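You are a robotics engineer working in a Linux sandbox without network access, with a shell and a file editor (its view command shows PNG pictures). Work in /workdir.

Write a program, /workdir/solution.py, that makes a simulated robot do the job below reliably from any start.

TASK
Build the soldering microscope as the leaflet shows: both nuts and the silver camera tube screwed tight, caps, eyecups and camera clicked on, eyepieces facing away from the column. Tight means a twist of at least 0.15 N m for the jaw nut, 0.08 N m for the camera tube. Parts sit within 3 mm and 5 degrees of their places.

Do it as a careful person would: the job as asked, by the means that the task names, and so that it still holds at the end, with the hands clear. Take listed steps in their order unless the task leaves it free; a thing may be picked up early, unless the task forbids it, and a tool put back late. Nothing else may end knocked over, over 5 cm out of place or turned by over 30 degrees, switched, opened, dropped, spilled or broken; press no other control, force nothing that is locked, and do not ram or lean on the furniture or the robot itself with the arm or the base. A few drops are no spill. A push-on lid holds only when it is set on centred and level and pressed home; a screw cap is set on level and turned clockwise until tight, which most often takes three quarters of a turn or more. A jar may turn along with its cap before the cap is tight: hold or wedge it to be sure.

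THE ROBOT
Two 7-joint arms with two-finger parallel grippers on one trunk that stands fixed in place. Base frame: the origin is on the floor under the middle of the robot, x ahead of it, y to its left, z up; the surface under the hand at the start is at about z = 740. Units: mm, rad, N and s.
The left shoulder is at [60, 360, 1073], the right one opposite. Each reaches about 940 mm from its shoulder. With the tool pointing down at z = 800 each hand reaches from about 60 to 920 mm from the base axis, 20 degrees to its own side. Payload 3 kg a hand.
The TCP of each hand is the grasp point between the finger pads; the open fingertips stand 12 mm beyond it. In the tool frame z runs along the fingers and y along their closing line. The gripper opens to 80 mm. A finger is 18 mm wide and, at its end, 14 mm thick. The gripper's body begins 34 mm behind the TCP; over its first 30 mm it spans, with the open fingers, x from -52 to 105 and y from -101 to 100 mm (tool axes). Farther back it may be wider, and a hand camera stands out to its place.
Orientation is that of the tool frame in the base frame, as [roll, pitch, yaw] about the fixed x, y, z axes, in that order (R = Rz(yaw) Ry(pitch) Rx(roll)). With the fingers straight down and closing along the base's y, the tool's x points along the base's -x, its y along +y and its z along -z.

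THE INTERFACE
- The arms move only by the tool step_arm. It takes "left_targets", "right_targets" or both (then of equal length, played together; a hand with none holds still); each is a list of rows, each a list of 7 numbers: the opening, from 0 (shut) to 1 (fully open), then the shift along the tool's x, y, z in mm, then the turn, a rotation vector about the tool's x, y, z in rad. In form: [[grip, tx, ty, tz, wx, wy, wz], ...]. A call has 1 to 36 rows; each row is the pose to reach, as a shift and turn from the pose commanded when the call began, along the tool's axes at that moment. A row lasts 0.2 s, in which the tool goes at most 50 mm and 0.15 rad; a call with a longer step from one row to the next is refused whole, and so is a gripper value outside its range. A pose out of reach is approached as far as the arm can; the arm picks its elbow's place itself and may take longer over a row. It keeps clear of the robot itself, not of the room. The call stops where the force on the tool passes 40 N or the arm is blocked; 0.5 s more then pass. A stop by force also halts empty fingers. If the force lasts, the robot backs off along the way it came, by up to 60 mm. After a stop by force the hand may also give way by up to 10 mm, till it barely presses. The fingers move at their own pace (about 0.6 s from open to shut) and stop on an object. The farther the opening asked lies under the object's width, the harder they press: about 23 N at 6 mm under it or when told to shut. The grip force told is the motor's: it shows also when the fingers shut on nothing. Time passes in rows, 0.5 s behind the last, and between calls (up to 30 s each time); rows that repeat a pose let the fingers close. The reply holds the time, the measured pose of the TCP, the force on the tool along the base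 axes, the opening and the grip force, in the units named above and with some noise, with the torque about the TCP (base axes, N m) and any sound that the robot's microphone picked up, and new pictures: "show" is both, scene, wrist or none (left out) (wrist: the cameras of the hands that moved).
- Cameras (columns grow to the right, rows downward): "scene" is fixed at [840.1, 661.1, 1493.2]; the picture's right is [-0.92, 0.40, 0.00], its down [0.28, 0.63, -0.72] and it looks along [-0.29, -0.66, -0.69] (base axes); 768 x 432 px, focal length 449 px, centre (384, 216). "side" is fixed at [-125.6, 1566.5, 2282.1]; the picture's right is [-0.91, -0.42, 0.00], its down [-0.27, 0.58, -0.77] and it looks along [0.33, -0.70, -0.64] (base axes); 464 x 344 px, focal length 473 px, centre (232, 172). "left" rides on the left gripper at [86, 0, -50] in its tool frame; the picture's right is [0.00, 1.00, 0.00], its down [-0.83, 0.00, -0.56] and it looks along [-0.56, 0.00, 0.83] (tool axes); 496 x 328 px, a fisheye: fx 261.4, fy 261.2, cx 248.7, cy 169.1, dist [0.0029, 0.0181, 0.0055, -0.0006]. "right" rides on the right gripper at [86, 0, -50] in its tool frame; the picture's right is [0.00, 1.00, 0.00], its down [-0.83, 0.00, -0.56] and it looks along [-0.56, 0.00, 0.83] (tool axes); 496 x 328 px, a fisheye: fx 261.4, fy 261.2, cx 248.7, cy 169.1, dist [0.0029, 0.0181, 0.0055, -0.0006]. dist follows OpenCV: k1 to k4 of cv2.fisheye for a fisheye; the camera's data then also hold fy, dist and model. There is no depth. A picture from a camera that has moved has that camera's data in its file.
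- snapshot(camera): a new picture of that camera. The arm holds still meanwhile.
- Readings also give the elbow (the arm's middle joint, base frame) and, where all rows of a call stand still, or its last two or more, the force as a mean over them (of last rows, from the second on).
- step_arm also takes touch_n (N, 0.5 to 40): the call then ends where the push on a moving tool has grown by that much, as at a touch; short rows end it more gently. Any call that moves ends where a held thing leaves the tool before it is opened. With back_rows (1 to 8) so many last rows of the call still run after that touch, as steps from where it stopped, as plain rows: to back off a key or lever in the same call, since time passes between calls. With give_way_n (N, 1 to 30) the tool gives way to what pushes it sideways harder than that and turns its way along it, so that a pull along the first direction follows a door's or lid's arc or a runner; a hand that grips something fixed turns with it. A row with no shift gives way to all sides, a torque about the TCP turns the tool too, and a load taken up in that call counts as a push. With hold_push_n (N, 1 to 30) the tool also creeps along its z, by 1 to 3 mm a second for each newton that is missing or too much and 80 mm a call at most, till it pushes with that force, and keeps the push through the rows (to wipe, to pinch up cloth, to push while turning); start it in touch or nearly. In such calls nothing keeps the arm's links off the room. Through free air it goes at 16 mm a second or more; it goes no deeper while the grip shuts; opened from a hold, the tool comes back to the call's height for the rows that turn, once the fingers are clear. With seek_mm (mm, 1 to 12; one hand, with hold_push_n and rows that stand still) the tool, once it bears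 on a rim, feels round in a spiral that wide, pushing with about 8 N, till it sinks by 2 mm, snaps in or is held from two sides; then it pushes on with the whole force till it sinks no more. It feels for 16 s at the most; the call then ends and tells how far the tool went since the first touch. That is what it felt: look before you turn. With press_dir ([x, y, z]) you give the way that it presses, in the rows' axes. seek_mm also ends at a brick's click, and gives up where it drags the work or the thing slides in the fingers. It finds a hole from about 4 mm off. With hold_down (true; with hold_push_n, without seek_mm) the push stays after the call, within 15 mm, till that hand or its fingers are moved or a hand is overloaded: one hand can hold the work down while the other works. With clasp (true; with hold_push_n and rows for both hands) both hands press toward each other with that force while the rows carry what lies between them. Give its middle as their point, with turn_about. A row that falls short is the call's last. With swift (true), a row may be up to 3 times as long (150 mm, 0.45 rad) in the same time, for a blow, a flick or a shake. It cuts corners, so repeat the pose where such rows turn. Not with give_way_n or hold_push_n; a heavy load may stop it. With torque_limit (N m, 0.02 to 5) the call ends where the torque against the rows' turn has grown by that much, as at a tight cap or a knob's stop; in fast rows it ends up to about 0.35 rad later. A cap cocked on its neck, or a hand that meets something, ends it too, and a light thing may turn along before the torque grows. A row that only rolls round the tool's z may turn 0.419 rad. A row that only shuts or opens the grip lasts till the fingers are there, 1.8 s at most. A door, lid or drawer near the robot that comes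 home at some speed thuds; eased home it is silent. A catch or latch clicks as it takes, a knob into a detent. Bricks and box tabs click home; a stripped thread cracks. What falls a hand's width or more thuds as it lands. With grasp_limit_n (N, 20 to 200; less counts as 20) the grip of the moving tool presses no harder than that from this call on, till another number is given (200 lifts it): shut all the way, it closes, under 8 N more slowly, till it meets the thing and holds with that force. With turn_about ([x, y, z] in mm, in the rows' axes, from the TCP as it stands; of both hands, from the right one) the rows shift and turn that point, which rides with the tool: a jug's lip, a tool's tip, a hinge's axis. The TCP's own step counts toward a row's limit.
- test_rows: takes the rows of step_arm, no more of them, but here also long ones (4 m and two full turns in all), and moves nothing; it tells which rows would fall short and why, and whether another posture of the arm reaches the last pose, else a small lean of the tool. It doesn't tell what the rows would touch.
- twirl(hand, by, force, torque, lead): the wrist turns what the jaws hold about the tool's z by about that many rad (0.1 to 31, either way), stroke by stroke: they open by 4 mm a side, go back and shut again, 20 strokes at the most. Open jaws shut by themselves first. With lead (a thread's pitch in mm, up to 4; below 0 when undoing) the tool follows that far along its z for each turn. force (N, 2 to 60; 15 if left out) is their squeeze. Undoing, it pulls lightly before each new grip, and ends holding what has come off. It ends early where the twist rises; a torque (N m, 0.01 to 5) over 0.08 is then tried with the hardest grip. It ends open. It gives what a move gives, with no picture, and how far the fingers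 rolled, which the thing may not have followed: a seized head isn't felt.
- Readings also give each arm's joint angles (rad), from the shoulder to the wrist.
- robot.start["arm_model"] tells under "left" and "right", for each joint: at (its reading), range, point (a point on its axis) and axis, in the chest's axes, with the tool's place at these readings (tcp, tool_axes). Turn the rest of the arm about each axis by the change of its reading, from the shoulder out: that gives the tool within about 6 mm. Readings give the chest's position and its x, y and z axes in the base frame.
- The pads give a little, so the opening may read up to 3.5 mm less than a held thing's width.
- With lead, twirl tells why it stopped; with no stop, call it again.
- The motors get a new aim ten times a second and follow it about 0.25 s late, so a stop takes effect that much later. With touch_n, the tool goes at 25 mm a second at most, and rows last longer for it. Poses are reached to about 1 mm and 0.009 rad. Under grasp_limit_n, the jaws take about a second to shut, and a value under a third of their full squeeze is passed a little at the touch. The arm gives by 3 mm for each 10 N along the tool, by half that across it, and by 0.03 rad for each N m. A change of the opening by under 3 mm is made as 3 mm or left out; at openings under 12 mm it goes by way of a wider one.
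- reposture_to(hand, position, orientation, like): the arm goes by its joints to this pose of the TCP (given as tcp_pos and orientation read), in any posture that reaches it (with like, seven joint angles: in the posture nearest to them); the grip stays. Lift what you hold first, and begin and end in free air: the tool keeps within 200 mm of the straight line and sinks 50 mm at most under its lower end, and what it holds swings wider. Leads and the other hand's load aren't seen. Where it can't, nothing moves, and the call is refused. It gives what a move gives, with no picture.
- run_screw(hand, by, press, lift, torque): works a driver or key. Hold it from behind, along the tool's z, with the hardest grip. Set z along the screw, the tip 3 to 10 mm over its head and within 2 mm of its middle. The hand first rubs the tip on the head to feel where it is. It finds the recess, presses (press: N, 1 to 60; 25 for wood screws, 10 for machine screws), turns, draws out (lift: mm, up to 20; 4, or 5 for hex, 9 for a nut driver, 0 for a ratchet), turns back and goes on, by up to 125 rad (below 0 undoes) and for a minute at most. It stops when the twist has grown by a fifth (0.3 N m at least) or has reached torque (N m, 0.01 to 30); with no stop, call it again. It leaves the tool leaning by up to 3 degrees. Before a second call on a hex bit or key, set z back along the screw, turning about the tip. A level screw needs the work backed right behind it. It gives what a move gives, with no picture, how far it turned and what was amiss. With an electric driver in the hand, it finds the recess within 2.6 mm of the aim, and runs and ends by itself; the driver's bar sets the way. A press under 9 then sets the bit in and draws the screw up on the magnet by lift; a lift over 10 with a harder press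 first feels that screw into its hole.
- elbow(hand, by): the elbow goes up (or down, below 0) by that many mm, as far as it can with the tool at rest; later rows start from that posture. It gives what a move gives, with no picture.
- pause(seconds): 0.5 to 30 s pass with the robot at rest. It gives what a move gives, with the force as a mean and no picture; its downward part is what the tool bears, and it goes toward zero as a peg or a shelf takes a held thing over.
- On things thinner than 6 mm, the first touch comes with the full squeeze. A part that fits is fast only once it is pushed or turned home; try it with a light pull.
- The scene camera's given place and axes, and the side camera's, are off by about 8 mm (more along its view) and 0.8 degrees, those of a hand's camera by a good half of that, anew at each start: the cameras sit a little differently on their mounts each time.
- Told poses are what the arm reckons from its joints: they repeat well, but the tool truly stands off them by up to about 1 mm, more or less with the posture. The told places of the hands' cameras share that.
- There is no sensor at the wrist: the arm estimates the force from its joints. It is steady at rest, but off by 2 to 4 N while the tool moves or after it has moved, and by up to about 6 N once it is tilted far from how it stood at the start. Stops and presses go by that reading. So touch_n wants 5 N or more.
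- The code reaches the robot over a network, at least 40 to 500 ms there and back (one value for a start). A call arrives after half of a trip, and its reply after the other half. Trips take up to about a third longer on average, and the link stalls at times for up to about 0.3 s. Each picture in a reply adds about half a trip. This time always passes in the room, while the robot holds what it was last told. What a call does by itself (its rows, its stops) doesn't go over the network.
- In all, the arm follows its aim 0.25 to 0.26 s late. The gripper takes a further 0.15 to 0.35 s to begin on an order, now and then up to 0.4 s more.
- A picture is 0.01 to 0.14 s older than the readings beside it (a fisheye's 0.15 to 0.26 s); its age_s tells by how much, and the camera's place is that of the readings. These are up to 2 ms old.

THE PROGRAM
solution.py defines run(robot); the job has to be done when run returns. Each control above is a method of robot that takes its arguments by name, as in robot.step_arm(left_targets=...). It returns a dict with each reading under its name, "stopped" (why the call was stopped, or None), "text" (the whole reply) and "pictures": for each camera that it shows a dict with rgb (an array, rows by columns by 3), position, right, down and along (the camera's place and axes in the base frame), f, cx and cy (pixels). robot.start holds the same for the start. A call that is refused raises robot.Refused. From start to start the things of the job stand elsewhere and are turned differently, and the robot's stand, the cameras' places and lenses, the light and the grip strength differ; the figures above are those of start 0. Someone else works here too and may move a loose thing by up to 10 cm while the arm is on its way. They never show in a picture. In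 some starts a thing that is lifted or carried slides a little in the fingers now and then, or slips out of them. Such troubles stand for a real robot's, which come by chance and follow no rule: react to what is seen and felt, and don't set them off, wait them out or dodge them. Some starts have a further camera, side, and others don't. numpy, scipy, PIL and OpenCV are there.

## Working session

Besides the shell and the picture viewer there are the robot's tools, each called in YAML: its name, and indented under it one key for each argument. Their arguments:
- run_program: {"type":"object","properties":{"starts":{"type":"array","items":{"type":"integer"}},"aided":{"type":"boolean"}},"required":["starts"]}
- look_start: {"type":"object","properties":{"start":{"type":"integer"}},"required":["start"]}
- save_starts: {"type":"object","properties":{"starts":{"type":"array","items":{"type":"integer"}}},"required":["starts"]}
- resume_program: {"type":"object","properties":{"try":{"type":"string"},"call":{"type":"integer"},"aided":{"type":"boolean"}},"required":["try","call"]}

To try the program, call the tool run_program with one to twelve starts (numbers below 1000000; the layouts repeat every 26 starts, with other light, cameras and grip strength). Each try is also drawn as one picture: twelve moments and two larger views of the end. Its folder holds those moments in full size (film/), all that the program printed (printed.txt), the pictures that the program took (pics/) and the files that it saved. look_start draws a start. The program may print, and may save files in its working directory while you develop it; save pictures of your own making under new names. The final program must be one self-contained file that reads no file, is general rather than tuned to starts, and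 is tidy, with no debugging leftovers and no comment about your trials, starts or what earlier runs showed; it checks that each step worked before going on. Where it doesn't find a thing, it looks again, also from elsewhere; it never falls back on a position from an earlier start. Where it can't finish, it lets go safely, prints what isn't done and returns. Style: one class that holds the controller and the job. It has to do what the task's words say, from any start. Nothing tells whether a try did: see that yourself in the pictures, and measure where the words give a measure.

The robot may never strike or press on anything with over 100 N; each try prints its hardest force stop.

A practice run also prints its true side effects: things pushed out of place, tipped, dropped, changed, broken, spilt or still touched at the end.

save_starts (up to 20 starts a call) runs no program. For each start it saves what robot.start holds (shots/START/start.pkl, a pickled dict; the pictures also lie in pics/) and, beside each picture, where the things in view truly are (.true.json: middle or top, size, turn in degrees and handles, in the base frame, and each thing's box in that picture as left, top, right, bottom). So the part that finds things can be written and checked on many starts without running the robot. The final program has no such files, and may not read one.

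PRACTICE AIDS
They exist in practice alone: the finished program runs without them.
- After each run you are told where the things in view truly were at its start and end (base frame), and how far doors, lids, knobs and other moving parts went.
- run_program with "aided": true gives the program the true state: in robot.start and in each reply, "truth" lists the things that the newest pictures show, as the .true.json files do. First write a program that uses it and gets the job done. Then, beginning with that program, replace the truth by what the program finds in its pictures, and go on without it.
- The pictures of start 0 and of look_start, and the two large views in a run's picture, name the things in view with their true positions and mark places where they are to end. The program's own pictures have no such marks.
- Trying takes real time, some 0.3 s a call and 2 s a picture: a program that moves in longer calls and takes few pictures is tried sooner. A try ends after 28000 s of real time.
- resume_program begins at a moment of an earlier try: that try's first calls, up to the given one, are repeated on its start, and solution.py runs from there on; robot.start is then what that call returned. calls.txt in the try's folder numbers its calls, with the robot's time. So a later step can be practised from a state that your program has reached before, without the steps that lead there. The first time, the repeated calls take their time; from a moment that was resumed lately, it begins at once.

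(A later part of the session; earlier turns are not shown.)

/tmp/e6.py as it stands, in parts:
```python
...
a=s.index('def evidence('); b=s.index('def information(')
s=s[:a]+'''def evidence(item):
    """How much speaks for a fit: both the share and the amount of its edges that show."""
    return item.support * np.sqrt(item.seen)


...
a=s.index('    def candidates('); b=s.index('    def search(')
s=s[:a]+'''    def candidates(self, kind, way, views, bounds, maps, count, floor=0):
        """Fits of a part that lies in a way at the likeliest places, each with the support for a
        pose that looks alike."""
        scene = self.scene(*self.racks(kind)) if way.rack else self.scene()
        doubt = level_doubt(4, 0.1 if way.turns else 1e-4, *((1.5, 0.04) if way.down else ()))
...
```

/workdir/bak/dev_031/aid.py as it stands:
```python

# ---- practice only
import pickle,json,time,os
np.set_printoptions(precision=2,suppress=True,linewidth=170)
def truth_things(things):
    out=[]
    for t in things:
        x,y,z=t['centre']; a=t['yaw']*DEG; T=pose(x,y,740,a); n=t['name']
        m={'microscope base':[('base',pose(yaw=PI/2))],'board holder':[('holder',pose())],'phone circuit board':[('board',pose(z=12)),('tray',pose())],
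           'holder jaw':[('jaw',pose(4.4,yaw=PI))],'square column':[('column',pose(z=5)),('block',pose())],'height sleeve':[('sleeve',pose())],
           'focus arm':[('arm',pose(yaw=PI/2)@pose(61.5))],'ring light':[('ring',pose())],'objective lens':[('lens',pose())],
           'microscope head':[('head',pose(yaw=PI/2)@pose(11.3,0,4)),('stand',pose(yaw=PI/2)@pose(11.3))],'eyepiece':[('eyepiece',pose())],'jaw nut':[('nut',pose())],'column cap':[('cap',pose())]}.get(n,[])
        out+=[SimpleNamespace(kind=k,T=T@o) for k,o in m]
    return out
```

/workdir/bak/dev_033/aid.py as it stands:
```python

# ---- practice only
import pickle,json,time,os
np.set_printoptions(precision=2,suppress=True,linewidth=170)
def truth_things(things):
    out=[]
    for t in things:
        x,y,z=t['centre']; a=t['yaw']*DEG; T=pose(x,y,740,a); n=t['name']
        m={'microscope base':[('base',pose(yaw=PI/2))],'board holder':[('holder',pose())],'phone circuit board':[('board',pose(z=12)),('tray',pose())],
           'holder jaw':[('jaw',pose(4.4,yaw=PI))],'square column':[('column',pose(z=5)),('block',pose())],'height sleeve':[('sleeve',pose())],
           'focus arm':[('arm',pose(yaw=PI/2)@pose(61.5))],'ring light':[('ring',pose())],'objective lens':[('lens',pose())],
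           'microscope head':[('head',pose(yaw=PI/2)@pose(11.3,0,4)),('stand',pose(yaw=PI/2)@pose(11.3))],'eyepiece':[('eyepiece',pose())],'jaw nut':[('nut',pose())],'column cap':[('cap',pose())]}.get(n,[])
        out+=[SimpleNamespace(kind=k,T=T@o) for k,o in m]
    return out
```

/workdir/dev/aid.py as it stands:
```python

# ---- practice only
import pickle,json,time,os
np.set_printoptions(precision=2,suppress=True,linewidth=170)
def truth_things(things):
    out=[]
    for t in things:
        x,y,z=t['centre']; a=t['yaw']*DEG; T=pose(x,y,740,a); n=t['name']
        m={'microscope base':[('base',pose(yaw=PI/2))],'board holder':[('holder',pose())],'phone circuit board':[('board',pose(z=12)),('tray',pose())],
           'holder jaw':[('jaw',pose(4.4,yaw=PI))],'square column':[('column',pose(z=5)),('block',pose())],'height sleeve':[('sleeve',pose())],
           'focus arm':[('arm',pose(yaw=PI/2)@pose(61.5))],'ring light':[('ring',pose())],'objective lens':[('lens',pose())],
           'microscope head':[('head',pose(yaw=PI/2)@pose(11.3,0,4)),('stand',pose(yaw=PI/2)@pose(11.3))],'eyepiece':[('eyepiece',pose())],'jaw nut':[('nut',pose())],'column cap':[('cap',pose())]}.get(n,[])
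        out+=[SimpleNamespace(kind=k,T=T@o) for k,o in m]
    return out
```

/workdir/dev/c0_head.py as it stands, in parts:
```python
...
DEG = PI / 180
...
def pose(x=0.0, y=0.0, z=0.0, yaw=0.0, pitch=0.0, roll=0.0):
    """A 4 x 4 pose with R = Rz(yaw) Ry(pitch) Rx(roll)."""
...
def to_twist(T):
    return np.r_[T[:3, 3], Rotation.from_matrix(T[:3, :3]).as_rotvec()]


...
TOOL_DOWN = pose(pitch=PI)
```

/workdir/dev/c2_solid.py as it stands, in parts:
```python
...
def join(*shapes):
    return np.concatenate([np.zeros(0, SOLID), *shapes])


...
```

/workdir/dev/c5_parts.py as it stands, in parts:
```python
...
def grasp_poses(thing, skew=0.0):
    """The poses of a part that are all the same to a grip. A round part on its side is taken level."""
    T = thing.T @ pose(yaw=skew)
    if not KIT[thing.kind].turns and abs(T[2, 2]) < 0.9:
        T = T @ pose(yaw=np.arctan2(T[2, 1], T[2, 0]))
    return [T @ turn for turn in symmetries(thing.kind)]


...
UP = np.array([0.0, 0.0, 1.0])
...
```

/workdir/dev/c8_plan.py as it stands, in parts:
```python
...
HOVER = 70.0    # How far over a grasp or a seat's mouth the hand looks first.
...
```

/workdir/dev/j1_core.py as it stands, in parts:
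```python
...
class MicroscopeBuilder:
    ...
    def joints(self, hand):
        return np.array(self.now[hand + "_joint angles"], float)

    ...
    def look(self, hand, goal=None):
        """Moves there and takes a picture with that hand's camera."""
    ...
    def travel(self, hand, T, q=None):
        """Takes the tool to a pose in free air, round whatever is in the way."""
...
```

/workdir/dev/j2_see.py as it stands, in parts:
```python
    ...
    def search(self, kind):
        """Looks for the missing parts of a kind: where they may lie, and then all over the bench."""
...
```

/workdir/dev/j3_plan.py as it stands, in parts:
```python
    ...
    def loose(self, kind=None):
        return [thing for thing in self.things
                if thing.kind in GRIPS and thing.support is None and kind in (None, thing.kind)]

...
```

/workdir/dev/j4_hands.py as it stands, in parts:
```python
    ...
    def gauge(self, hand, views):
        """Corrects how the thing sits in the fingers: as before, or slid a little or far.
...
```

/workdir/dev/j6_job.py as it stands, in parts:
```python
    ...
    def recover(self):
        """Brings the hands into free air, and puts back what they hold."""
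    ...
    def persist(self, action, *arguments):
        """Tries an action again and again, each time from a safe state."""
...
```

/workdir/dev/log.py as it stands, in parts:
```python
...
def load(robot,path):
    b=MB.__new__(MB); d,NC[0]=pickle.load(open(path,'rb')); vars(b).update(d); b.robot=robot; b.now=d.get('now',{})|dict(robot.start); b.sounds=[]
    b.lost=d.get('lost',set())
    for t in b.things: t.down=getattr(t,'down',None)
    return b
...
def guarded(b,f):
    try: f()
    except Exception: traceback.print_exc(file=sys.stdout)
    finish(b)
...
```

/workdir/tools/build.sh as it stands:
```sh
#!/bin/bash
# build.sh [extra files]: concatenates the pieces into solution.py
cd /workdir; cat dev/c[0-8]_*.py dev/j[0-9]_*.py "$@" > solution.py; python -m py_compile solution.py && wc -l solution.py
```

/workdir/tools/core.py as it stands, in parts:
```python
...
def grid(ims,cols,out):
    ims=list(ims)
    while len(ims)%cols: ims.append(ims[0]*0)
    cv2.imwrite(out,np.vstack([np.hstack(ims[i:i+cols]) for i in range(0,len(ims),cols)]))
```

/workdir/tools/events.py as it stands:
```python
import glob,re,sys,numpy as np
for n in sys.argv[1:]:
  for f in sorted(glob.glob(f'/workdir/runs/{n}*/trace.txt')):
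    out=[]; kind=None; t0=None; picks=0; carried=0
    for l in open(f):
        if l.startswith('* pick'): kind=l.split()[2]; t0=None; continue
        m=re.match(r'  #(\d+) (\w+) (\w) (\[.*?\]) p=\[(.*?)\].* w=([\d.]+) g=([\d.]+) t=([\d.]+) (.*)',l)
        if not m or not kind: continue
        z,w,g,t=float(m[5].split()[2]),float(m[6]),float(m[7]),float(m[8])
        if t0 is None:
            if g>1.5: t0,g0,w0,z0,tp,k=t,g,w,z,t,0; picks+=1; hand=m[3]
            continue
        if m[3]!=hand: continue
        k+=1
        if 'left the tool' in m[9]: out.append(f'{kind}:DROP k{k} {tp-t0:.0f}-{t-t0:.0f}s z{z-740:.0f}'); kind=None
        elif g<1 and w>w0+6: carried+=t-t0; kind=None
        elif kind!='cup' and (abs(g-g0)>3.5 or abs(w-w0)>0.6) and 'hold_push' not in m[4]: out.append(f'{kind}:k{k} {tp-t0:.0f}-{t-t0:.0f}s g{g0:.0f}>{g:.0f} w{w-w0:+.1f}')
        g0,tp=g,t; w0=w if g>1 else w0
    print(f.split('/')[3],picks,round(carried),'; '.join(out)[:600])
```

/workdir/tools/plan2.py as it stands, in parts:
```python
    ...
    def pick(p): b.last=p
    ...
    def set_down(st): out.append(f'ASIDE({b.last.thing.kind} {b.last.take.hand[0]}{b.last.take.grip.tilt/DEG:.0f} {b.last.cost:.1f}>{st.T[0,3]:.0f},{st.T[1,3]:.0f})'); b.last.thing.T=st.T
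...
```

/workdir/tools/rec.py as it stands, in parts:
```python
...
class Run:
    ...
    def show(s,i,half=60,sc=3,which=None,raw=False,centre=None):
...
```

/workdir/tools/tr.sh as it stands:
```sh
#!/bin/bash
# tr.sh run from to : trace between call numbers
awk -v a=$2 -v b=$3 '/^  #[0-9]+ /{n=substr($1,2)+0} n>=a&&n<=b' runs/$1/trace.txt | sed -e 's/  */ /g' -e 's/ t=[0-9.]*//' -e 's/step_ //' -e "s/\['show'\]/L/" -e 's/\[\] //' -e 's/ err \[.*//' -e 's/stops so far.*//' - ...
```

```bash
cd /workdir && tools/tr.sh 033_start106 460 486 150; sed -n 1,60p tools/sv.py
```

```text
 #460 repos l p=[ 714.1 184.7 1080.2] F=[-0.5 -0.8 -1.4] Tz=-0.07 w=34.1 g=0.1 
 #461 repos l p=[714.3 183.9 997.7] F=[-0.8 -0.4 0.1] Tz=0.19 w=34.1 g=0.1 
 #462 l L p=[714.1 184. 997.8] F=[-0.8 -0.2 0.2] Tz=0.19 w=30.0 g=0.0 
 [112] pick column sup 0.51 seen 47 move [-1.67 0.72 -0.39 -0. -0. 0.3 ]
 #463 l L p=[712.1 184.9 952.1] F=[-0.6 0. 0.1] Tz=-0.06 w=30.0 g=0.2 
 [113] pick column sup 0.48 seen 65 move [ 0.59 -0.26 -1.11 0. -0. -0.93]
 [114] pick column sup 0.54 seen 110 move [ 0.44 -0.13 -0.44 -0. 0. 0.15]
 #464 l ['touch_n'] p=[713.1 184.7 925.8] F=[-0.1 0. 0.2] Tz=0.04 w=30.0 g=0.0 
 #465 l p=[713.8 185.2 926.1] F=[-0.3 -0.1 0.1] Tz=0.0 w=19.9 g=20.1 
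 #466 l p=[713.7 184.3 940.9] F=[ 0.6 0. -3.7] Tz=0.05 w=19.9 g=20.8 
 #467 l p=[713.5 184.9 997.4] F=[-0.3 0.6 -3.4] Tz=0.02 w=19.9 g=20.7 
 #468 l L p=[713.5 184.9 997.5] F=[-0.5 0.7 -3.3] Tz=0.06 w=19.9 g=20.4 
 [115] gauge column sup 0.40 seen 38 move [-0.02 0.29 -0. 0.1 -0.42 0.04]
 [116] gauge column sup 0.51 seen 48 move [-0.49 0.33 -0.4 0.13 -0.35 0.04]
 [117] gauge column sup 0.52 seen 48 move [-0.78 0.34 -1.66 0.14 -0.13 0.04]
 #469 repos l p=[ 650.3 13.8 1042.3] F=[-1. 0.9 -2.6] Tz=0.01 w=19.9 g=20.4 
 #470 l L p=[ 651.1 14.5 1042.1] F=[-1.1 0.2 -2.5] Tz=0.08 w=19.9 g=20.8 
 #471 l L p=[ 683.3 -39. 1042.3] F=[ 0.2 0. -1.6] Tz=0.11 w=19.9 g=20.7 
 #472 l L p=[ 678.2 70.8 1042. ] F=[ 0.6 0.4 -3.4] Tz=0.12 w=19.9 g=21.1 
 #473 l p=[ 651.1 14. 1042.3] F=[ 1.5 1.8 -2.5] Tz=0.05 w=19.9 g=21.0 
 [118] gauge column sup 0.47 seen 123 move [-0.04 0.19 -0. 0.05 -0.03 0.02]
 [119] gauge column sup 0.48 seen 121 move [-0.39 0.2 -0.22 0.05 0.08 0.02]
 [120] gauge column sup 0.48 seen 121 move [-0.42 0.2 -0.57 0.05 0.12 0.02]
 [121] locate_work base sup 0.64 seen 280 move [ 0.32 0.58 -1.49 0.01 0.03 0.33]
 [122] insert base sup 0.67 seen 280 move [ 0.09 0.01 -0.17 0.04 0.24 0.06]
 #474 l L p=[ 651.5 14.2 1002.2] F=[-0.1 0.8 -3.4] Tz=0.0 w=19.9 g=20.6 
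 [123] gauge column sup 0.40 seen 51 move [-0. 0.05 0.02 -0.02 1.34 0.01]
 [124] gauge column sup 0.44 seen 50 move [-0.96 0.03 0.55 -0.06 1.64 0.01]
 [125] gauge column sup 0.44 seen 50 move [-1.19 0.02 2.03 -0.07 1.56 0.01]
 #475 l L p=[ 651.9 14.5 1002.6] F=[ 0.4 1. -3.7] Tz=0.01 w=19.9 g=20.9 
 [126] gauge column sup 0.41 seen 49 move [ 0.01 -0. 0.01 0.24 1.18 -0.01]
 [127] gauge column sup 0.42 seen 50 move [-0.96 0.02 0.72 0.22 1.49 -0.01]
 [128] gauge column sup 0.42 seen 48 move [-1.35 0.01 3.51 0.17 1.35 -0.01]
 #476 l L p=[ 651.7 14.3 1002.7] F=[ 0.4 0.9 -3.6] Tz=0.04 w=19.9 g=20.3 
 [129] gauge column sup 0.39 seen 48 move [ 0.03 -0.02 0.01 0.18 1.38 -0.01]
 [130] gauge column sup 0.39 seen 46 move [-0.74 0.01 0.39 0.16 1.64 -0. ]
 [131] gauge column sup 0.38 seen 48 move [-1.37 0.01 1.92 0.13 1.71 -0. ]
 #477 l L p=[ 651.4 14.3 1002.4] F=[ 0.5 0.4 -2.5] Tz=-0.01 w=19.9 g=20.6 
 [132] gauge column sup 0.25 seen 50 move [-0.03 0.02 0. -0.01 -0.54 0. ]
 [133] gauge column sup 0.31 seen 44 move [-0.75 0.1 -0. -0.11 -1.93 0.01]
 [134] gauge column sup 0.30 seen 44 move [-0.8 0.1 -0.76 -0.14 -2.14 0.01]
* slid column [-0.8 -0. -1.9]
 #478 l ['touch_n'] p=[651.5 14.3 993.6] F=[ 0.7 -0.6 -1.9] Tz=-0.11 w=19.9 g=21.1 
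 #479 l ['touch_n'] p=[650.7 13.9 990.9] F=[ 0.3 0.1 -0.7] Tz=-0.05 w=19.9 g=20.3 stopped in row 7 (left hand): touch
 #480 l p=[650.7 13.9 990.9] F=[ 0.2 0.1 -0.3] Tz=-0.05 w=19.9 g=20.7 
 #481 l L p=[650.7 13.9 990.9] F=[ 0.2 0.1 -0.3] Tz=-0.05 w=19.9 g=20.3 
 [135] gauge column sup 0.42 seen 49 move [ 0.01 0.01 0.01 -0.02 0.48 0.02]
 [136] gauge column sup 0.42 seen 48 move [-0.22 0.01 0.36 -0.04 0.54 0.02]
 [137] gauge column sup 0.39 seen 38 move [ 0.15 0.01 -0.07 -0.21 -1.31 0. ]
 #482 l ['hold_push_n', 'press_dir', 'seek_mm'] p=[648.8 12.4 990.1] F=[0.1 1.2 6.3] Tz=0.17 w=19.9 g=20.9 the left tool went since the first touch: [
 #483 l p=[648.6 12.4 990.1] F=[0.2 1. 3.5] Tz=0.03 w=19.9 g=21.0 
 #484 l L p=[648.5 12.4 990.1] F=[0.2 0.9 3.4] Tz=0.03 w=19.9 g=20.7 
 [138] gauge column sup 0.38 seen 48 move [-0.03 0. -0.01 -0.09 -1.14 0. ]
 [139] gauge column sup 0.39 seen 48 move [-0.31 0. 0.19 -0.13 -1.13 0. ]
 [140] gauge column sup 0.39 seen 48 move [-0.38 -0. 1.52 -0.15 -1.25 0. ]
* inserted False [-0.35 -0.91 49.45 0.31 -0.66 0.44] []
 #485 l p=[ 647.9 12.5 1002.6] F=[-0.2 0.5 -3.1] Tz=-0.03 w=19.9 g=20.6 
 #486 l p=[ 647.9 12.8 1038.6] F=[ 0.6 0.8 -2.6] Tz=0.08 w=19.9 g=20.9 
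exec(open('/workdir/tools/core.py').read()); exec(open('/workdir/dev/aid.py').read())
SV={int(f.split('start')[1].split('/')[0]):f for f in sorted(glob.glob('/workdir/runs/*/survey.pkl'))}
def load_survey(s):
    d=pickle.load(open(SV[s],'rb')); st=d['start']; mount={}
    for h in HANDS: mount[h]=inverse(pose(*st[h+'_tcp_pos'],*st[h+'_orientation'][::-1]))@camera_pose(st['pictures'][h])
    views=[]
    for h,p,tool,w in d['raw']:
        v=make_view(p,tool@mount[h],h,placed(hand_solids(w),tool)); v.tool=tool; views.append(v)
    truth=truth_things(json.load(open(f'/workdir/shots/{s%26}/pics/000_scene.true.json'))['things'])
    return views[:d['n']],views[d['n']:],mount,truth
def gam(im,g=None):
    g=g or np.percentile(im,97); return (255*np.clip(im[...,::-1]/g,0,1)**0.8).astype(np.uint8)
```

```bash
cd /workdir && export OMP_NUM_THREADS=1 && cat > /tmp/v.py <<'E'
exec(open('/workdir/tools/rec.py').read())
r=Run('033_start106/'); ims=[]
for i in (118,123,126,129,133,135,138): ims+=r.show(i,half=32,sc=5,which=[0],raw=True,centre=[0,0,12])
cv2.imwrite('/workdir/view/a.png',grid(ims,4))
E
grep -n "def grid" -A8 tools/*.py | head -20; grep -n "def overlay" -A14 tools/core.py; python /tmp/v.py
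```

```text
tools/core.py:18:def grid(ims,cols,out):
tools/core.py-19-    ims=list(ims)
tools/core.py-20-    while len(ims)%cols: ims.append(ims[0]*0)
tools/core.py-21-    cv2.imwrite(out,np.vstack([np.hstack(ims[i:i+cols]) for i in range(0,len(ims),cols)]))
4:def overlay(view,solids,others,centre,half,s,edges=None,gain=1.0,all_=False,label=''):
5-    u=project(view,np.array(centre,float))
6-    M=np.array([[s,0,s*(half-u[0])],[0,s,s*(half-u[1])]])
7-    o=cv2.warpAffine(view.image[...,::-1],M,(int(2*half*s),)*2,flags=cv2.INTER_CUBIC)
8-    o=(255*np.clip(o*gain/np.percentile(view.image,97),0,1)**0.8).astype(np.uint8).copy()
9-    if solids is not None and len(solids):
10-        eye=view.T[:3,3]
11-        if all_:
12-            P,_,_=edge_points(solids,eye,1.5); k=cast(join(solids,others,view.blockers),eye,unit(P-eye))[0]>np.linalg.norm(P-eye,axis=1)-1; uv=project(view,P[k])
13-        else: uv=visible_edges(view,solids,others).pixels
14-        for p in uv: cv2.circle(o,tuple(np.round(((p-u+half)*s)*16).astype(int).tolist()),10,(0,255,0),-1,cv2.LINE_AA,4)
15-    o=cv2.rotate(o,cv2.ROTATE_180)
16-    cv2.putText(o,label,(2,14),cv2.FONT_HERSHEY_SIMPLEX,0.5,(0,255,255),1)
17-    return o
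18-def grid(ims,cols,out):Traceback (most recent call last):
  File "/tmp/v.py", line 4, in <module>
    cv2.imwrite('/workdir/view/a.png',grid(ims,4))
                                      ~~~~^^^^^^^
TypeError: grid() missing 1 required positional argument: 'out'
```

View /workdir/view/a.png

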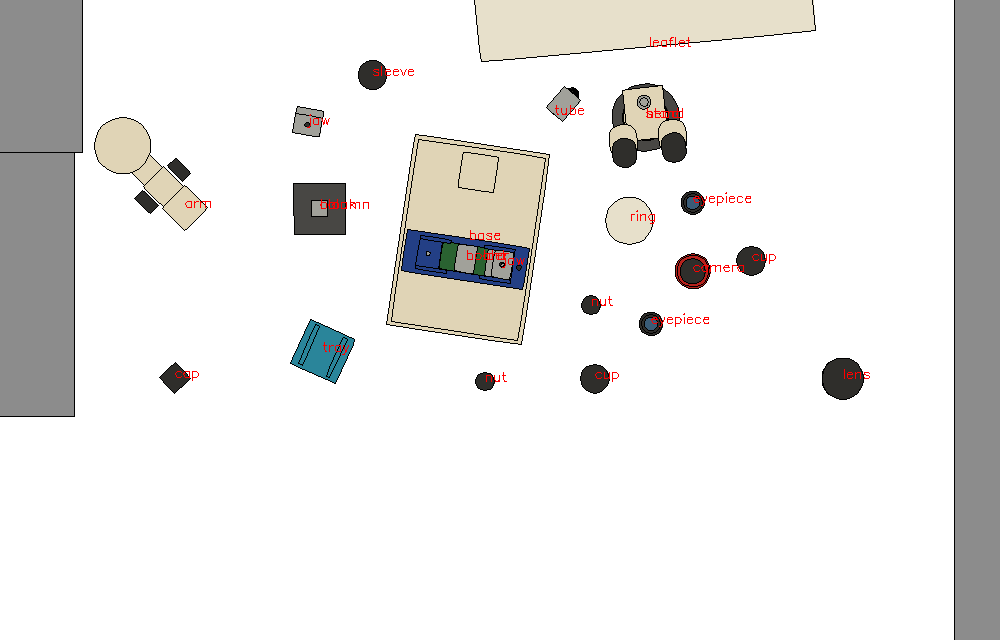

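```bash
cd /workdir && export OMP_NUM_THREADS=1 && sed -i "s#cv2.imwrite('/workdir/view/a.png',grid(ims,4))#grid(ims[:12],4,'/workdir/view/a.png')#" /tmp/v.py && python /tmp/v.py
```

```text
(no output)
```

View /workdir/view/a.png

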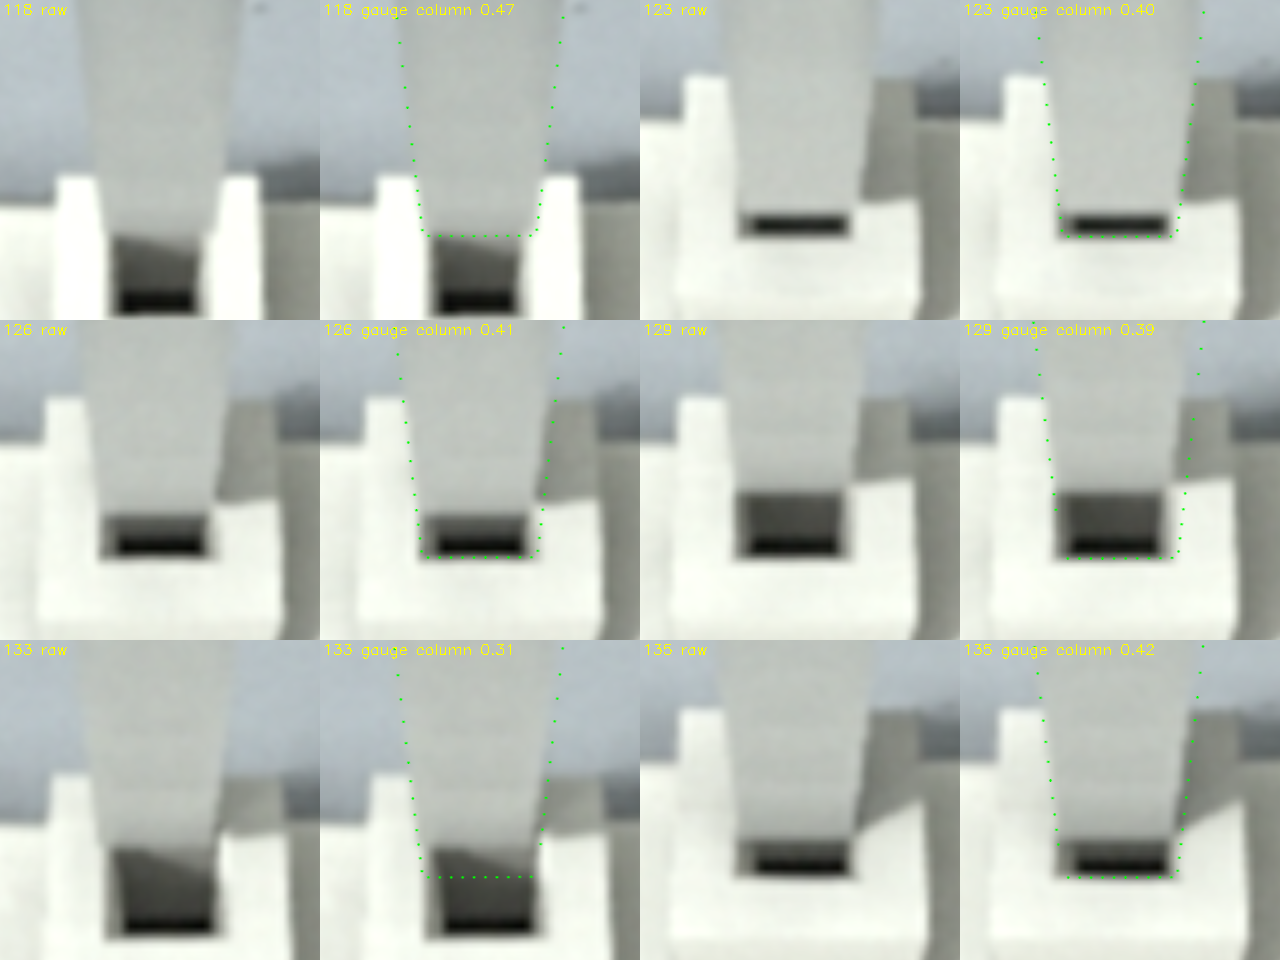

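```bash
cd /workdir && python - <<'E'
import pickle
T=pickle.load(open('runs/033_start106/truth.pkl','rb'))
for n,tr,things,tools in T:
    if n in(474,477,481):
        print(n,type(tr)); print([t for t in (tr if isinstance(tr,list) else tr['things']) if 'column' in t['name'] and 'cap' not in t['name']][:1])
E
cat tools/regauge.py; sed -n 1,48p dev/c6_fit.py
```

```text
474 <class 'list'>
[{'name': 'square column', 'centre': [652.0, 15.0, 921.0], 'size': [20.0, 20.0, 200.0], 'yaw': -87.0, 'tilt': 1, 'foot_top_z': [821.0, 1021.0]}]
477 <class 'list'>
[{'name': 'square column', 'centre': [657.0, 16.0, 922.0], 'size': [20.0, 20.0, 200.0], 'yaw': -87.0, 'tilt': 3, 'foot_top_z': [821.0, 1022.0]}]
481 <class 'list'>
[{'name': 'square column', 'centre': [654.0, 15.0, 910.0], 'size': [20.0, 20.0, 200.0], 'yaw': -87.0, 'tilt': 2, 'foot_top_z': [810.0, 1010.0]}]
# offline: far starts of the gauge on recorded views
import sys
exec(open('/workdir/tools/rec.py').read())
W={}
for n in sys.argv[1:]:
    r=Run(n); out=[]; W={}
    for l in open(r.d+'/trace.txt'):
        if l.startswith('  #') and ' w=' in l: W[int(l.split()[0][1:])]=float(l.split(' w=')[1].split()[0])
    G=[i for i,x in enumerate(r.R) if x['who']=='gauge'][::3]
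    for i in G:
        x=r.R[i]; sup=max(r.R[i+k]['support'] for k in range(3))
        if sup>0.35 and x['kind']!='cup': continue
        V=[r.view(d) for d in x['views']]; tool=x['axes']
        if x['kind']=='cup':
            for v in V: v.focal=v.focal*[min(W[x['call']]/35.9,1),1]
        near=[fit(x['shape'],x['T0'],[s,.4,s,.006,l,.006],V,join(),tool) for s,l in((.2,.012),(2.5,.06),(6,.15))]
        t0=time.time()
        far=max((fit(x['shape'],tool@pose(a,0,z,pitch=l)@inverse(tool)@x['T0'],[3,.4,3,.006,.08,.006],V[-1:],join(),tool) for a,z,l in product((-8,0,8),(0,9,18),(-.27,0,.27))),key=lambda i:i.support)
        d=to_twist(inverse(tool)@far.T@inverse(x['T0'])@tool)[[0,2,4]]*[1,1,57]; b=max(i.support for i in near)
        out.append(f"{x['kind']}{len(V)} {near[0].support:.2f}/{b:.2f}/{far.support:.2f}"+(f'{d.round().astype(int)}' if abs(d).max()>3 else '')+('!' if far.support>1.35*max(b,.25) else ''))
    print(n,round(time.time()-t0,1),'; '.join(out),flush=True)


# ---------------------------------------------------------------- fitting shapes to pictures

VIEW_DOUBT = np.array([0.2, 0.2, 0.2, 0.0006, 0.0006, 0.0006])
MOUNT_DOUBT = np.array([6.0, 6.0, 6.0, 0.012, 0.012, 0.012])
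TRIAL_MOVES = np.vstack([np.zeros(6), qmc.Halton(6, seed=0).random(1000) * 4 - 2])


def guess(shape, T, doubt, axes=None):
    """A shape at a pose, with the doubt of each shift and turn along some axes (else level ones)."""
    return SimpleNamespace(shape=shape, T=T, start=T, doubt=np.array(doubt, float), move=np.zeros(6),
                           axes=pose(*T[:3, 3]) if axes is None else axes, support=0.0, seen=0.0)


def level_doubt(shift, turn, height=0.5, tilt=1e-4):
    return [shift, shift, height, tilt, tilt, turn]


def twist_slopes(axes, points, slope):
    """How the misses change with a small shift and turn of the points along some axes."""
    local = slope @ axes[:3, :3]
    return np.c_[local, np.cross(apply(inverse(axes), points), local)]


def set_move(item, move):
    item.move = move
    item.T = rigid(item.axes @ from_twist(move) @ inverse(item.axes) @ item.start)


def sightings(item, views, scene, reach):
    """The item's edge points in each view that shows it, searched so many pixels to each side."""
    found = []
    for k, view in enumerate(views):
        solids = placed(item.shape, item.T)
        centres = solids["T"][:, :3, 3]
        margin = np.linalg.norm(solids["half"], axis=1) / np.linalg.norm(centres - view.T[:3, 3], axis=1)
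        if in_picture(view, project(view, centres), -margin[:, None] * view.focal[0]).any():
            edges = visible_edges(view, solids, scene)
            if len(edges.points) >= 5:
                find_edges(view, edges, reach)
                found.append((k, edges, apply(inverse(item.T), edges.points)))
    return found


def coarse_fit(item, views, scene):
    """Tries moves all over the item's range of doubt, improves the best few and keeps the best."""
    radius = np.linalg.norm(apply(inverse(item.axes) @ item.T, item.shape["T"][:, :3, 3]), axis=1).max() + 15
```

```bash
cd /workdir && python tools/events.py 033 031; tools/tr.sh 033_start107 1058 1063 130 | grep "#"; echo; tools/tr.sh 033_start111 981 986 130 | grep "#"; echo; tools/tr.sh 033_start122 924 934 130 | grep "#"
```

```text
033_start104 19 764 
033_start105 20 546 holder:DROP k2 1-2s z97
033_start106 23 1141 
033_start107 21 731 
033_start108 22 525 sleeve:DROP k2 1-2s z128; head:DROP k2 1-2s z159
033_start109 19 635 
033_start110 21 697 
033_start111 21 728 
033_start112 19 553 
033_start122 22 556 
031_start1 15 340 camera:k1 0-1s g32>0 w+0.9; camera:k2 1-2s g0>31 w-0.7
031_start13 19 569 
031_start17 10 292 arm:DROP k2 1-2s z124; arm:k10 14-17s g23>29 w+0.0
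031_start20 19 390 jaw:k2 1-2s g35>0 w+0.7; jaw:DROP k3 2-3s z87; jaw:k4 3-6s g28>35 w-0.4; lens:DROP k5 5-7s z205; eyepiece:DROP k5 5-6s z213
031_start21 20 548 
031_start23 21 572 tube:k1 0-1s g43>35 w-1.8; tube:k5 7-10s g35>27 w+0.4; cup:DROP k3 2-3s z84
031_start24 21 588 
031_start25 15 384 
031_start3 20 489 
031_start36 18 567 jaw:k7 14-16s g22>27 w+0.0
 #1058 r L p=[ 429.2 -123.3 824.9] F=[-2.1 -1.9 -0.6] Tz=0.08 w=45.5 g=0.0 
 #1059 r L p=[ 427.7 -123.6 780.8] F=[-0.3 -0.8 -0.4] Tz=0.11 w=45.5 g=0.1 
 #1060 r ['touch_n'] p=[ 428.4 -123.1 756.4] F=[-0.4 -0.3 -0.7] Tz=0.11 w=45.5 g=0.0 
 #1061 r p=[ 428.3 -123.3 756.9] F=[-0.8 -1. 1.1] Tz=0.08 w=28.1 g=3.0 stopped in row 2 (right hand): the held thing left the tool
 #1062 r p=[ 428.3 -123.1 757.2] F=[-0.3 0. -0.8] Tz=0.1 w=46.2 g=0.0 
 #1063 r p=[ 428.3 -123.4 772.4] F=[ 0.1 -1. -0.9] Tz=0.1 w=46.2 g=0.0 

 #981 r L p=[489.7 -55.4 827. ] F=[-1.2 -1.1 -1.2] Tz=0.12 w=46.2 g=0.0 
 #982 r L p=[489.7 -55.3 782.9] F=[-0.6 -0.2 -1.7] Tz=0.06 w=46.2 g=0.0 
 #983 r ['touch_n'] p=[490. -54.8 757.5] F=[ 0.8 0.5 -1. ] Tz=0.1 w=46.2 g=0.0 
 #984 r p=[490. -54.8 757.9] F=[ 0.7 1. -0.9] Tz=-0.04 w=27.3 g=2.3 stopped in row 2 (right hand): the held thing left the tool; 
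 #985 r p=[490. -54.8 757.9] F=[ 0.7 1.1 -1.2] Tz=-0.04 w=46.2 g=0.0 
 #986 r p=[489.9 -54.9 773.5] F=[ 0.2 -1.1 -2.2] Tz=0.03 w=46.2 g=0.0 

 #924 r L p=[ 675. -289.5 780.4] F=[ 0.9 -2.5 0.1] Tz=-0.04 w=46.2 g=0.0 
 #925 r ['touch_n'] p=[ 675. -289.5 755.4] F=[ 1.5 -1.8 0.3] Tz=-0.04 w=46.2 g=0.1 
 #926 r p=[ 675.1 -289.5 755.7] F=[ 1.6 -1.9 0.3] Tz=-0.01 w=28.6 g=1.9 
 #927 r p=[ 675.5 -289.3 771.2] F=[-0.2 -1.9 -0.3] Tz=-0.11 w=28.8 g=1.9 
 #928 r p=[ 675. -289.1 824.2] F=[ 1.3 -0.9 -0.6] Tz=-0.08 w=28.6 g=1.0 
 #929 r L p=[ 675.1 -289.3 824.3] F=[ 1.3 -1.1 -0.2] Tz=-0.11 w=28.6 g=1.6 
 #930 repos r p=[ 675. -288.7 989.2] F=[-0.5 -0.8 0.5] Tz=0.07 w=21.0 g=3.4 
 #931 repos r p=[ 580.3 117. 1169.9] F=[ 2.5 -1. 0.9] Tz=-0.02 w=28.3 g=0.0 heard: thud, thud
 #932 repos r p=[ 579.5 117.9 1084. ] F=[ 2.2 -2.1 0.9] Tz=0.14 w=28.3 g=0.0 
 #933 r L p=[ 580. 117. 1083.9] F=[ 1.9 -2.4 1.3] Tz=0.08 w=28.3 g=0.0 
 #934 r L p=[ 513.7 104.4 1038.4] F=[ 2.2 -1.4 1.4] Tz=0.07 w=28.3 g=0.0 
```

```bash
cd /workdir && cat > dev/r3.py <<'E'
def run(robot):
    b=MB(robot)
    def go():
        global SQUEEZE
        b.persist(b.survey); b.search('cup')
        for sq in (8,14,20,8,14,20,30):
            for k in (0,1):
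                SQUEEZE=sq; b.recover(); b.search('cup'); t=b.loose('cup')[k]; n0=NC[0]; log=[]
                try:
                    plan=b.plan([t],grasp_poses(t),HOVER*UP); b.pick(plan); h=plan.take.hand; g=plan.take.grip; T0=b.aim[h].copy(); q0=b.joints(h)
                    def rep():
                        d=to_twist(t.in_hand@g.T); log.append(f"{b.now[h+'_grip_width']:.0f}/{b.now[h+'_finger_force']:.1f}/z{d[2]:.1f}")
                    rep()
                    b.travel(h,pose(440,-30*b.arms[h].side*-1,1120,0,-35*DEG)@TOOL_DOWN); b.gauge(h,[b.look(h)]); rep()
                    b.set_down(plan.take); rep()
                except RuntimeError as e: log.append(str(e)[-60:])
                print(sq,f'#{n0}',' '.join(log),end='; ')
            print()
    guarded(b,go)
E
tools/build.sh dev/aid.py dev/log.py dev/r3.py
```

```text
2360 solution.py
```

run_program:
  starts: [104,106,107,122]

```text
start 104: the program ran to its end; ended at 393 s after 154 calls; force stops 0; side effects: none; picture: runs/034_start104/film.png
truly, at the start (base frame, mm): microscope base middle [581.0, -29.0, 775.0], turned -87.0 degrees; board holder middle [541.0, 263.0, 758.0], turned 55.0 degrees; phone circuit board middle [412.0, 151.0, 754.0], turned -99.0 degrees; holder jaw middle [541.0, 398.0, 745.0], turned 149.0 degrees; holder jaw middle [562.0, 145.0, 745.0], turned -2.0 degrees; square column middle [672.0, 153.0, 845.0], turned -84.0 degrees; height sleeve middle [376.0, -44.0, 775.0], turned -113.0 degrees; focus arm middle [818.0, 225.0, 769.0], turned 118.0 degrees; ring light middle [663.0, -347.0, 758.0], turned -34.0 degrees; objective lens middle [523.0, -428.0, 754.0], turned -87.0 degrees; microscope head middle [659.0, -212.0, 806.0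], turned -75.0 degrees; eyepiece middle [780.0, 29.0, 763.0], turned -21.0 degrees; eyepiece middle [407.0, -263.0, 763.0], turned -179.0 degrees; jaw nut middle [565.0, -314.0, 747.0], turned 55.0 degrees; jaw nut middle [456.0, -268.0, 747.0], turned -110.0 degrees; column cap middle [493.0, 129.0, 748.0], turned 97.0 degrees
truly, at the end (base frame, mm): microscope base middle [581.0, -29.0, 775.0], turned -87.0 degrees; board holder middle [541.0, 263.0, 758.0], turned 55.0 degrees; phone circuit board middle [412.0, 151.0, 754.0], turned -99.0 degrees; holder jaw middle [541.0, 398.0, 745.0], turned 149.0 degrees; holder jaw middle [562.0, 145.0, 745.0], turned -2.0 degrees; square column middle [672.0, 153.0, 845.0], turned -84.0 degrees; height sleeve middle [376.0, -44.0, 775.0], turned -113.0 degrees; focus arm middle [818.0, 225.0, 769.0], turned 118.0 degrees; ring light middle [663.0, -347.0, 758.0], turned -34.0 degrees; objective lens middle [523.0, -428.0, 754.0], turned -87.0 degrees; microscope head middle [659.0, -212.0, 806.0], turned -75.0 degrees; eyepiece middle [780.0, 29.0, 763.0], turned -21.0 degrees; eyepiece middle [407.0, -263.0, 763.0], turned -179.0 degrees; jaw nut middle [565.0, -314.0, 747.0], turned 55.0 degrees; jaw nut middle [456.0, -268.0, 747.0], turned -110.0 degrees; column cap middle [493.0, 129.0, 748.0], turned 97.0 degrees
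8 #53 26/3.6/z-1.8 26/2.6/z-1.7 46/0.0/z-1.7; 8 #74 27/2.5/z0.1 27/2.8/z0.1 46/0.1/z0.1; 
14 #94 23/4.5/z-2.7 23/4.6/z-2.6 46/0.1/z-2.6; 14 #114 ng left the tool; the commanded pose is now the measured one; 
20 #132 the cup is not where it was; Traceback (most recent call last):
  File "solution.py", line 2331, in guarded
    try: f()
         ~^^
  File "solution.py", line 2351, in go
    plan=b.plan([t],grasp_poses(t),HOVER*UP); b.pick(plan); h=plan.take.hand; g=plan.take.grip; T0=b.aim[h].copy(); q0=b.joints(h)
                                              ~~~~~~^^^^^^
  File "solution.py", line 2295, in new
    if before: before(self,*a,**k)
               ~~~~~~^^^^^^^^^^^^^
  File "solution.py", line 2304, in <lambda>
    _wrap('pick',lambda b,p:b.note('pick',p.thing.kind,p.thing.T[:3,3],p.take.hand,round(p.take.grip.tilt/DEG),p.take.grip.T[:3,3],p.take.grip.skew,round(p.take.cost,1),round(p.put.cost,1)))
                                          ^^^^^^^
AttributeError: 'NoneType' object has no attribute 'thing'
#64 ASIDE cup [ 544. -207.]; #84 ASIDE cup [ 475. -187.]; #104 ASIDE cup [ 547. -207.]; #122 SEARCH ['cup', 'jaw'] [ 476. -187.]; #137 SEARCH ['cup', 'jaw'] [ 551. -208.]; #145 SEARCH ['cup', 'jaw'] [ 588. -151.]
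calls 154 clock 392.8 cpu 130

start 106: the program ran to its end; ended at 738 s after 327 calls; force stops 0; side effects: none; picture: runs/034_start106/film.png
truly, at the start (base frame, mm): microscope base middle [566.0, 10.0, 775.0], turned -87.0 degrees; board holder middle [505.0, 290.0, 758.0], turned -90.0 degrees; phone circuit board middle [415.0, 191.0, 754.0], turned -102.0 degrees; holder jaw middle [426.0, 371.0, 745.0], turned 153.0 degrees; holder jaw middle [401.0, 72.0, 745.0], turned -42.0 degrees; square column middle [714.0, 185.0, 845.0], turned -108.0 degrees; height sleeve middle [623.0, 172.0, 775.0], turned -66.0 degrees; focus arm middle [635.0, 294.0, 769.0], turned -79.0 degrees; ring light middle [414.0, -467.0, 758.0], turned -29.0 degrees; objective lens middle [490.0, -212.0, 754.0], turned -29.0 degrees; microscope head middle [679.0, -202.0, 806.0], turned -67.0 degrees; eyepiece middle [411.0, -373.0, 763.0], turned 16.0 degrees; eyepiece middle [707.0, -337.0, 763.0], turned 21.0 degrees; jaw nut middle [543.0, 160.0, 747.0], turned 36.0 degrees; jaw nut middle [389.0, -145.0, 747.0], turned -179.0 degrees; column cap middle [729.0, -3.0, 748.0], turned 14.0 degrees
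truly, at the end (base frame, mm): microscope base middle [566.0, 10.0, 775.0], turned -87.0 degrees; board holder middle [505.0, 290.0, 758.0], turned -90.0 degrees; phone circuit board middle [415.0, 191.0, 754.0], turned -102.0 degrees; holder jaw middle [426.0, 371.0, 745.0], turned 153.0 degrees; holder jaw middle [401.0, 72.0, 745.0], turned -42.0 degrees; square column middle [714.0, 185.0, 845.0], turned -108.0 degrees; height sleeve middle [623.0, 172.0, 775.0], turned -66.0 degrees; focus arm middle [635.0, 294.0, 769.0], turned -79.0 degrees; ring light middle [414.0, -467.0, 758.0], turned -29.0 degrees; objective lens middle [490.0, -212.0, 754.0], turned -29.0 degrees; microscope head middle [679.0, -202.0, 806.0], turned -67.0 degrees; eyepiece middle [411.0, -373.0, 763.0], turned 16.0 degrees; eyepiece middle [707.0, -337.0, 763.0], turned 21.0 degrees; jaw nut middle [543.0, 160.0, 747.0], turned 36.0 degrees; jaw nut middle [380.0, -147.0, 747.0], turned 168.0 degrees; column cap middle [729.0, -3.0, 748.0], turned 14.0 degrees
8 #52 26/3.0/z0.2 26/2.6/z0.2 46/0.1/z0.2; 8 #73 28/1.6/z3.9 28/1.5/z6.9 46/0.1/z6.9; 
14 #93 24/5.6/z0.4 24/5.4/z0.4 46/0.0/z0.4; 14 #113 the cup is not where it was; 
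20 #134 19/12.8/z-0.3 19/13.2/z-0.3 46/0.1/z-0.3; 20 #154 32/25.8/z0.4 32/25.9/z0.2 46/0.0/z0.1; 
8 #174 the fingers met something; 8 #180 the cup is not where it was; 
14 #232 ng left the tool; the commanded pose is now the measured one; 14 #240 24/4.5/z-0.3 24/4.6/z-0.2 46/0.0/z-0.2; 
20 #262 19/12.2/z-0.1 19/11.9/z-0.1 45/0.0/z-0.1; 20 #284 19/12.3/z-3.9 19/12.5/z-8.5 46/0.1/z-10.0; 
30 #305 18/25.6/z0.9 18/26.1/z0.9 46/0.1/z0.9; 30 #325 the cup is not where it was; 
#63 ASIDE cup [ 540. -310.]; #83 ASIDE cup [390. -85.]; #103 ASIDE cup [ 541. -311.]; #118 SEARCH ['cup', 'jaw'] [391. -85.]; #126 SEARCH ['cup', 'jaw'] [ 440. -132.]; #144 ASIDE cup [ 540. -312.]; #164 ASIDE cup [ 440. -132.]; #182 SEARCH ['cup', 'jaw'] [ 440. -132.]; #224 SEARCH ['cup', 'jaw'] [ 438. -184.]; #252 ASIDE cup [ 438. -184.]; #274 ASIDE cup [ 540. -311.]; #292 slid cup [ 7 -4 16]; #294 slid cup [ 3 -5 -5]; #294 ASIDE cup [ 438. -184.]; #315 ASIDE cup [ 540. -311.]
calls 327 clock 737.9 cpu 192

start 107: the program ran to its end; ended at 286 s after 108 calls; force stops 0; side effects: none; picture: runs/034_start107/film.png
truly, at the start (base frame, mm): microscope base middle [641.0, -67.0, 775.0], turned -87.0 degrees; board holder middle [518.0, 223.0, 758.0], turned 173.0 degrees; phone circuit board middle [510.0, 99.0, 754.0], turned -99.0 degrees; holder jaw middle [549.0, 347.0, 745.0], turned 169.0 degrees; holder jaw middle [491.0, 389.0, 745.0], turned -162.0 degrees; square column middle [765.0, 84.0, 845.0], turned -109.0 degrees; height sleeve middle [601.0, 86.0, 775.0], turned 135.0 degrees; focus arm middle [710.0, 274.0, 769.0], turned 90.0 degrees; ring light middle [762.0, -419.0, 758.0], turned 115.0 degrees; objective lens middle [596.0, -394.0, 754.0],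 turned 175.0 degrees; microscope head middle [698.0, -227.0, 806.0], turned -90.0 degrees; eyepiece middle [517.0, -210.0, 763.0], turned 98.0 degrees; eyepiece middle [678.0, -315.0, 763.0], turned 25.0 degrees; jaw nut middle [466.0, -42.0, 747.0], turned -81.0 degrees; jaw nut middle [417.0, -9.0, 747.0], turned 15.0 degrees; column cap middle [433.0, 61.0, 748.0], turned -100.0 degrees
truly, at the end (base frame, mm): microscope base middle [641.0, -67.0, 775.0], turned -87.0 degrees; board holder middle [518.0, 223.0, 758.0], turned 173.0 degrees; phone circuit board middle [510.0, 99.0, 754.0], turned -99.0 degrees; holder jaw middle [549.0, 347.0, 745.0], turned 169.0 degrees; holder jaw middle [491.0, 389.0, 745.0], turned -162.0 degrees; square column middle [765.0, 84.0, 845.0], turned -109.0 degrees; height sleeve middle [601.0, 86.0, 775.0], turned 135.0 degrees; focus arm middle [710.0, 274.0, 769.0], turned 90.0 degrees; ring light middle [762.0, -419.0, 758.0], turned 115.0 degrees; objective lens middle [596.0, -394.0, 754.0], turned 175.0 degrees; microscope head middle [698.0, -227.0, 806.0], turned -90.0 degrees; eyepiece middle [517.0, -210.0, 763.0], turned 98.0 degrees; eyepiece middle [678.0, -315.0, 763.0], turned 25.0 degrees; jaw nut middle [437.0, -82.0, 747.0], turned -32.0 degrees; jaw nut middle [417.0, -9.0, 747.0], turned 15.0 degrees; column cap middle [433.0, 61.0, 748.0], turned -100.0 degrees
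8 #51 28/2.4/z5.7 ng left the tool; the commanded pose is now the measured one; Traceback (most recent call last):
  File "solution.py", line 2331, in guarded
    try: f()
         ~^^
  File "solution.py", line 2351, in go
    plan=b.plan([t],grasp_poses(t),HOVER*UP); b.pick(plan); h=plan.take.hand; g=plan.take.grip; T0=b.aim[h].copy(); q0=b.joints(h)
                                              ~~~~~~^^^^^^
  File "solution.py", line 2295, in new
    if before: before(self,*a,**k)
               ~~~~~~^^^^^^^^^^^^^
  File "solution.py", line 2304, in <lambda>
    _wrap('pick',lambda b,p:b.note('pick',p.thing.kind,p.thing.T[:3,3],p.take.hand,round(p.take.grip.tilt/DEG),p.take.grip.T[:3,3],p.take.grip.skew,round(p.take.cost,1),round(p.put.cost,1)))
                                          ^^^^^^^
AttributeError: 'NoneType' object has no attribute 'thing'
#61 slid cup [1 5 1]; #63 heard: thud | stopped in row 2; #63 SEARCH ['cup', 'jaw'] [441. -30.]; #71 SEARCH ['cup', 'jaw'] [432.  55.]; #80 SEARCH ['cup', 'jaw'] [430. -82.]; #89 SEARCH ['cup', 'jaw'] [555. 192.]; #98 SEARCH ['cup', 'jaw'] [699. 111.]
calls 108 clock 285.9 cpu 113

start 122: the program ran to its end; ended at 674 s after 326 calls; force stops 1, the hardest at 40 N; side effects: ms shade1 is still touched; picture: runs/034_start122/film.png
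truly, at the start (base frame, mm): microscope base middle [700.0, 65.0, 775.0], turned -99.0 degrees; board holder middle [661.0, 284.0, 758.0], turned -88.0 degrees; phone circuit board middle [561.0, 247.0, 754.0], turned -114.0 degrees; holder jaw middle [848.0, 265.0, 745.0], turned 170.0 degrees; holder jaw middle [610.0, 415.0, 745.0], turned -93.0 degrees; square column middle [739.0, 251.0, 845.0], turned -90.0 degrees; height sleeve middle [907.0, 185.0, 775.0], turned 65.0 degrees; focus arm middle [785.0, 464.0, 769.0], turned 135.0 degrees; ring light middle [725.0, -136.0, 758.0], turned -81.0 degrees; objective lens middle [528.0, -403.0, 754.0], turned -171.0 degrees; microscope head middle [842.0, -157.0, 806.0], turned -84.0 degrees; eyepiece middle [747.0, -215.0, 763.0], turned -152.0 degrees; eyepiece middle [596.0, -163.0, 763.0], turned -161.0 degrees; jaw nut middle [619.0, -88.0, 747.0], turned -67.0 degrees; jaw nut middle [524.0, 44.0, 747.0], turned -17.0 degrees; column cap middle [528.0, 433.0, 748.0], turned -137.0 degrees
truly, at the end (base frame, mm): microscope base middle [700.0, 65.0, 775.0], turned -99.0 degrees; board holder middle [661.0, 284.0, 758.0], turned -88.0 degrees; phone circuit board middle [561.0, 247.0, 754.0], turned -114.0 degrees; holder jaw middle [848.0, 265.0, 745.0], turned 170.0 degrees; holder jaw middle [610.0, 415.0, 745.0], turned -93.0 degrees; square column middle [739.0, 251.0, 845.0], turned -90.0 degrees; height sleeve middle [907.0, 185.0, 775.0], turned 65.0 degrees; focus arm middle [785.0, 464.0, 769.0], turned 135.0 degrees; ring light middle [725.0, -136.0, 758.0], turned -81.0 degrees; objective lens middle [528.0, -403.0, 754.0], turned -171.0 degrees; microscope head middle [842.0, -157.0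, 806.0], turned -84.0 degrees; eyepiece middle [747.0, -215.0, 763.0], turned -152.0 degrees; eyepiece middle [596.0, -163.0, 763.0], turned -161.0 degrees; jaw nut middle [619.0, -88.0, 747.0], turned -67.0 degrees; jaw nut middle [524.0, 44.0, 747.0], turned -17.0 degrees; column cap middle [528.0, 433.0, 748.0], turned -137.0 degrees
8 #49 29/2.6/z4.0 29/1.5/z9.3 46/0.1/z9.4; 8 #69 29/1.6/z0.2 29/1.9/z0.2 46/0.2/z0.2; 
14 #91 23/5.0/z0.2 23/5.1/z0.2 46/0.1/z0.2; 14 #112 24/4.9/z0.4 24/5.5/z0.4 46/0.1/z0.4; 
20 #133 20/13.4/z0.1 20/13.6/z0.0 46/0.0/z0.0; 20 #154 19/12.8/z0.0 19/12.9/z-0.0 46/0.0/z-0.0; 
8 #175 the cup is not where it was; 8 #194 26/2.6/z0.3 26/2.6/z0.3 46/0.1/z0.3; 
14 #214 23/5.1/z0.1 23/5.1/z0.1 46/0.1/z0.1; 14 #234 24/4.8/z2.1 24/5.4/z0.5 46/0.0/z2.1; 
20 #256 20/13.8/z-0.2 20/13.2/z-0.1 46/0.0/z-0.1; 20 #277 20/13.2/z1.1 20/13.3/z-0.3 46/0.0/z1.1; 
30 #299 17/32.8/z0.6 17/33.2/z0.6 46/0.1/z0.6; 30 #320  after the stop); the commanded pose is now the measured one; 
#59 slid cup [-1  5  0]; #59 ASIDE cup [528. -92.]; #81 ASIDE cup [ 675. -289.]; #102 ASIDE cup [528. -93.]; #123 ASIDE cup [ 675. -289.]; #144 ASIDE cup [527. -94.]; #165 ASIDE cup [ 674. -288.]; #178 SEARCH ['cup', 'jaw', 'tube'] [527. -94.]; #186 SEARCH ['cup', 'jaw', 'tube'] [ 515. -155.]; #204 ASIDE cup [ 514. -156.]; #224 ASIDE cup [ 674. -289.]; #245 ASIDE cup [ 515. -155.]; #267 ASIDE cup [ 673. -288.]; #288 ASIDE cup [ 516. -157.]; #310 ASIDE cup [ 673. -288.]
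calls 326 clock 673.7 cpu 131
```

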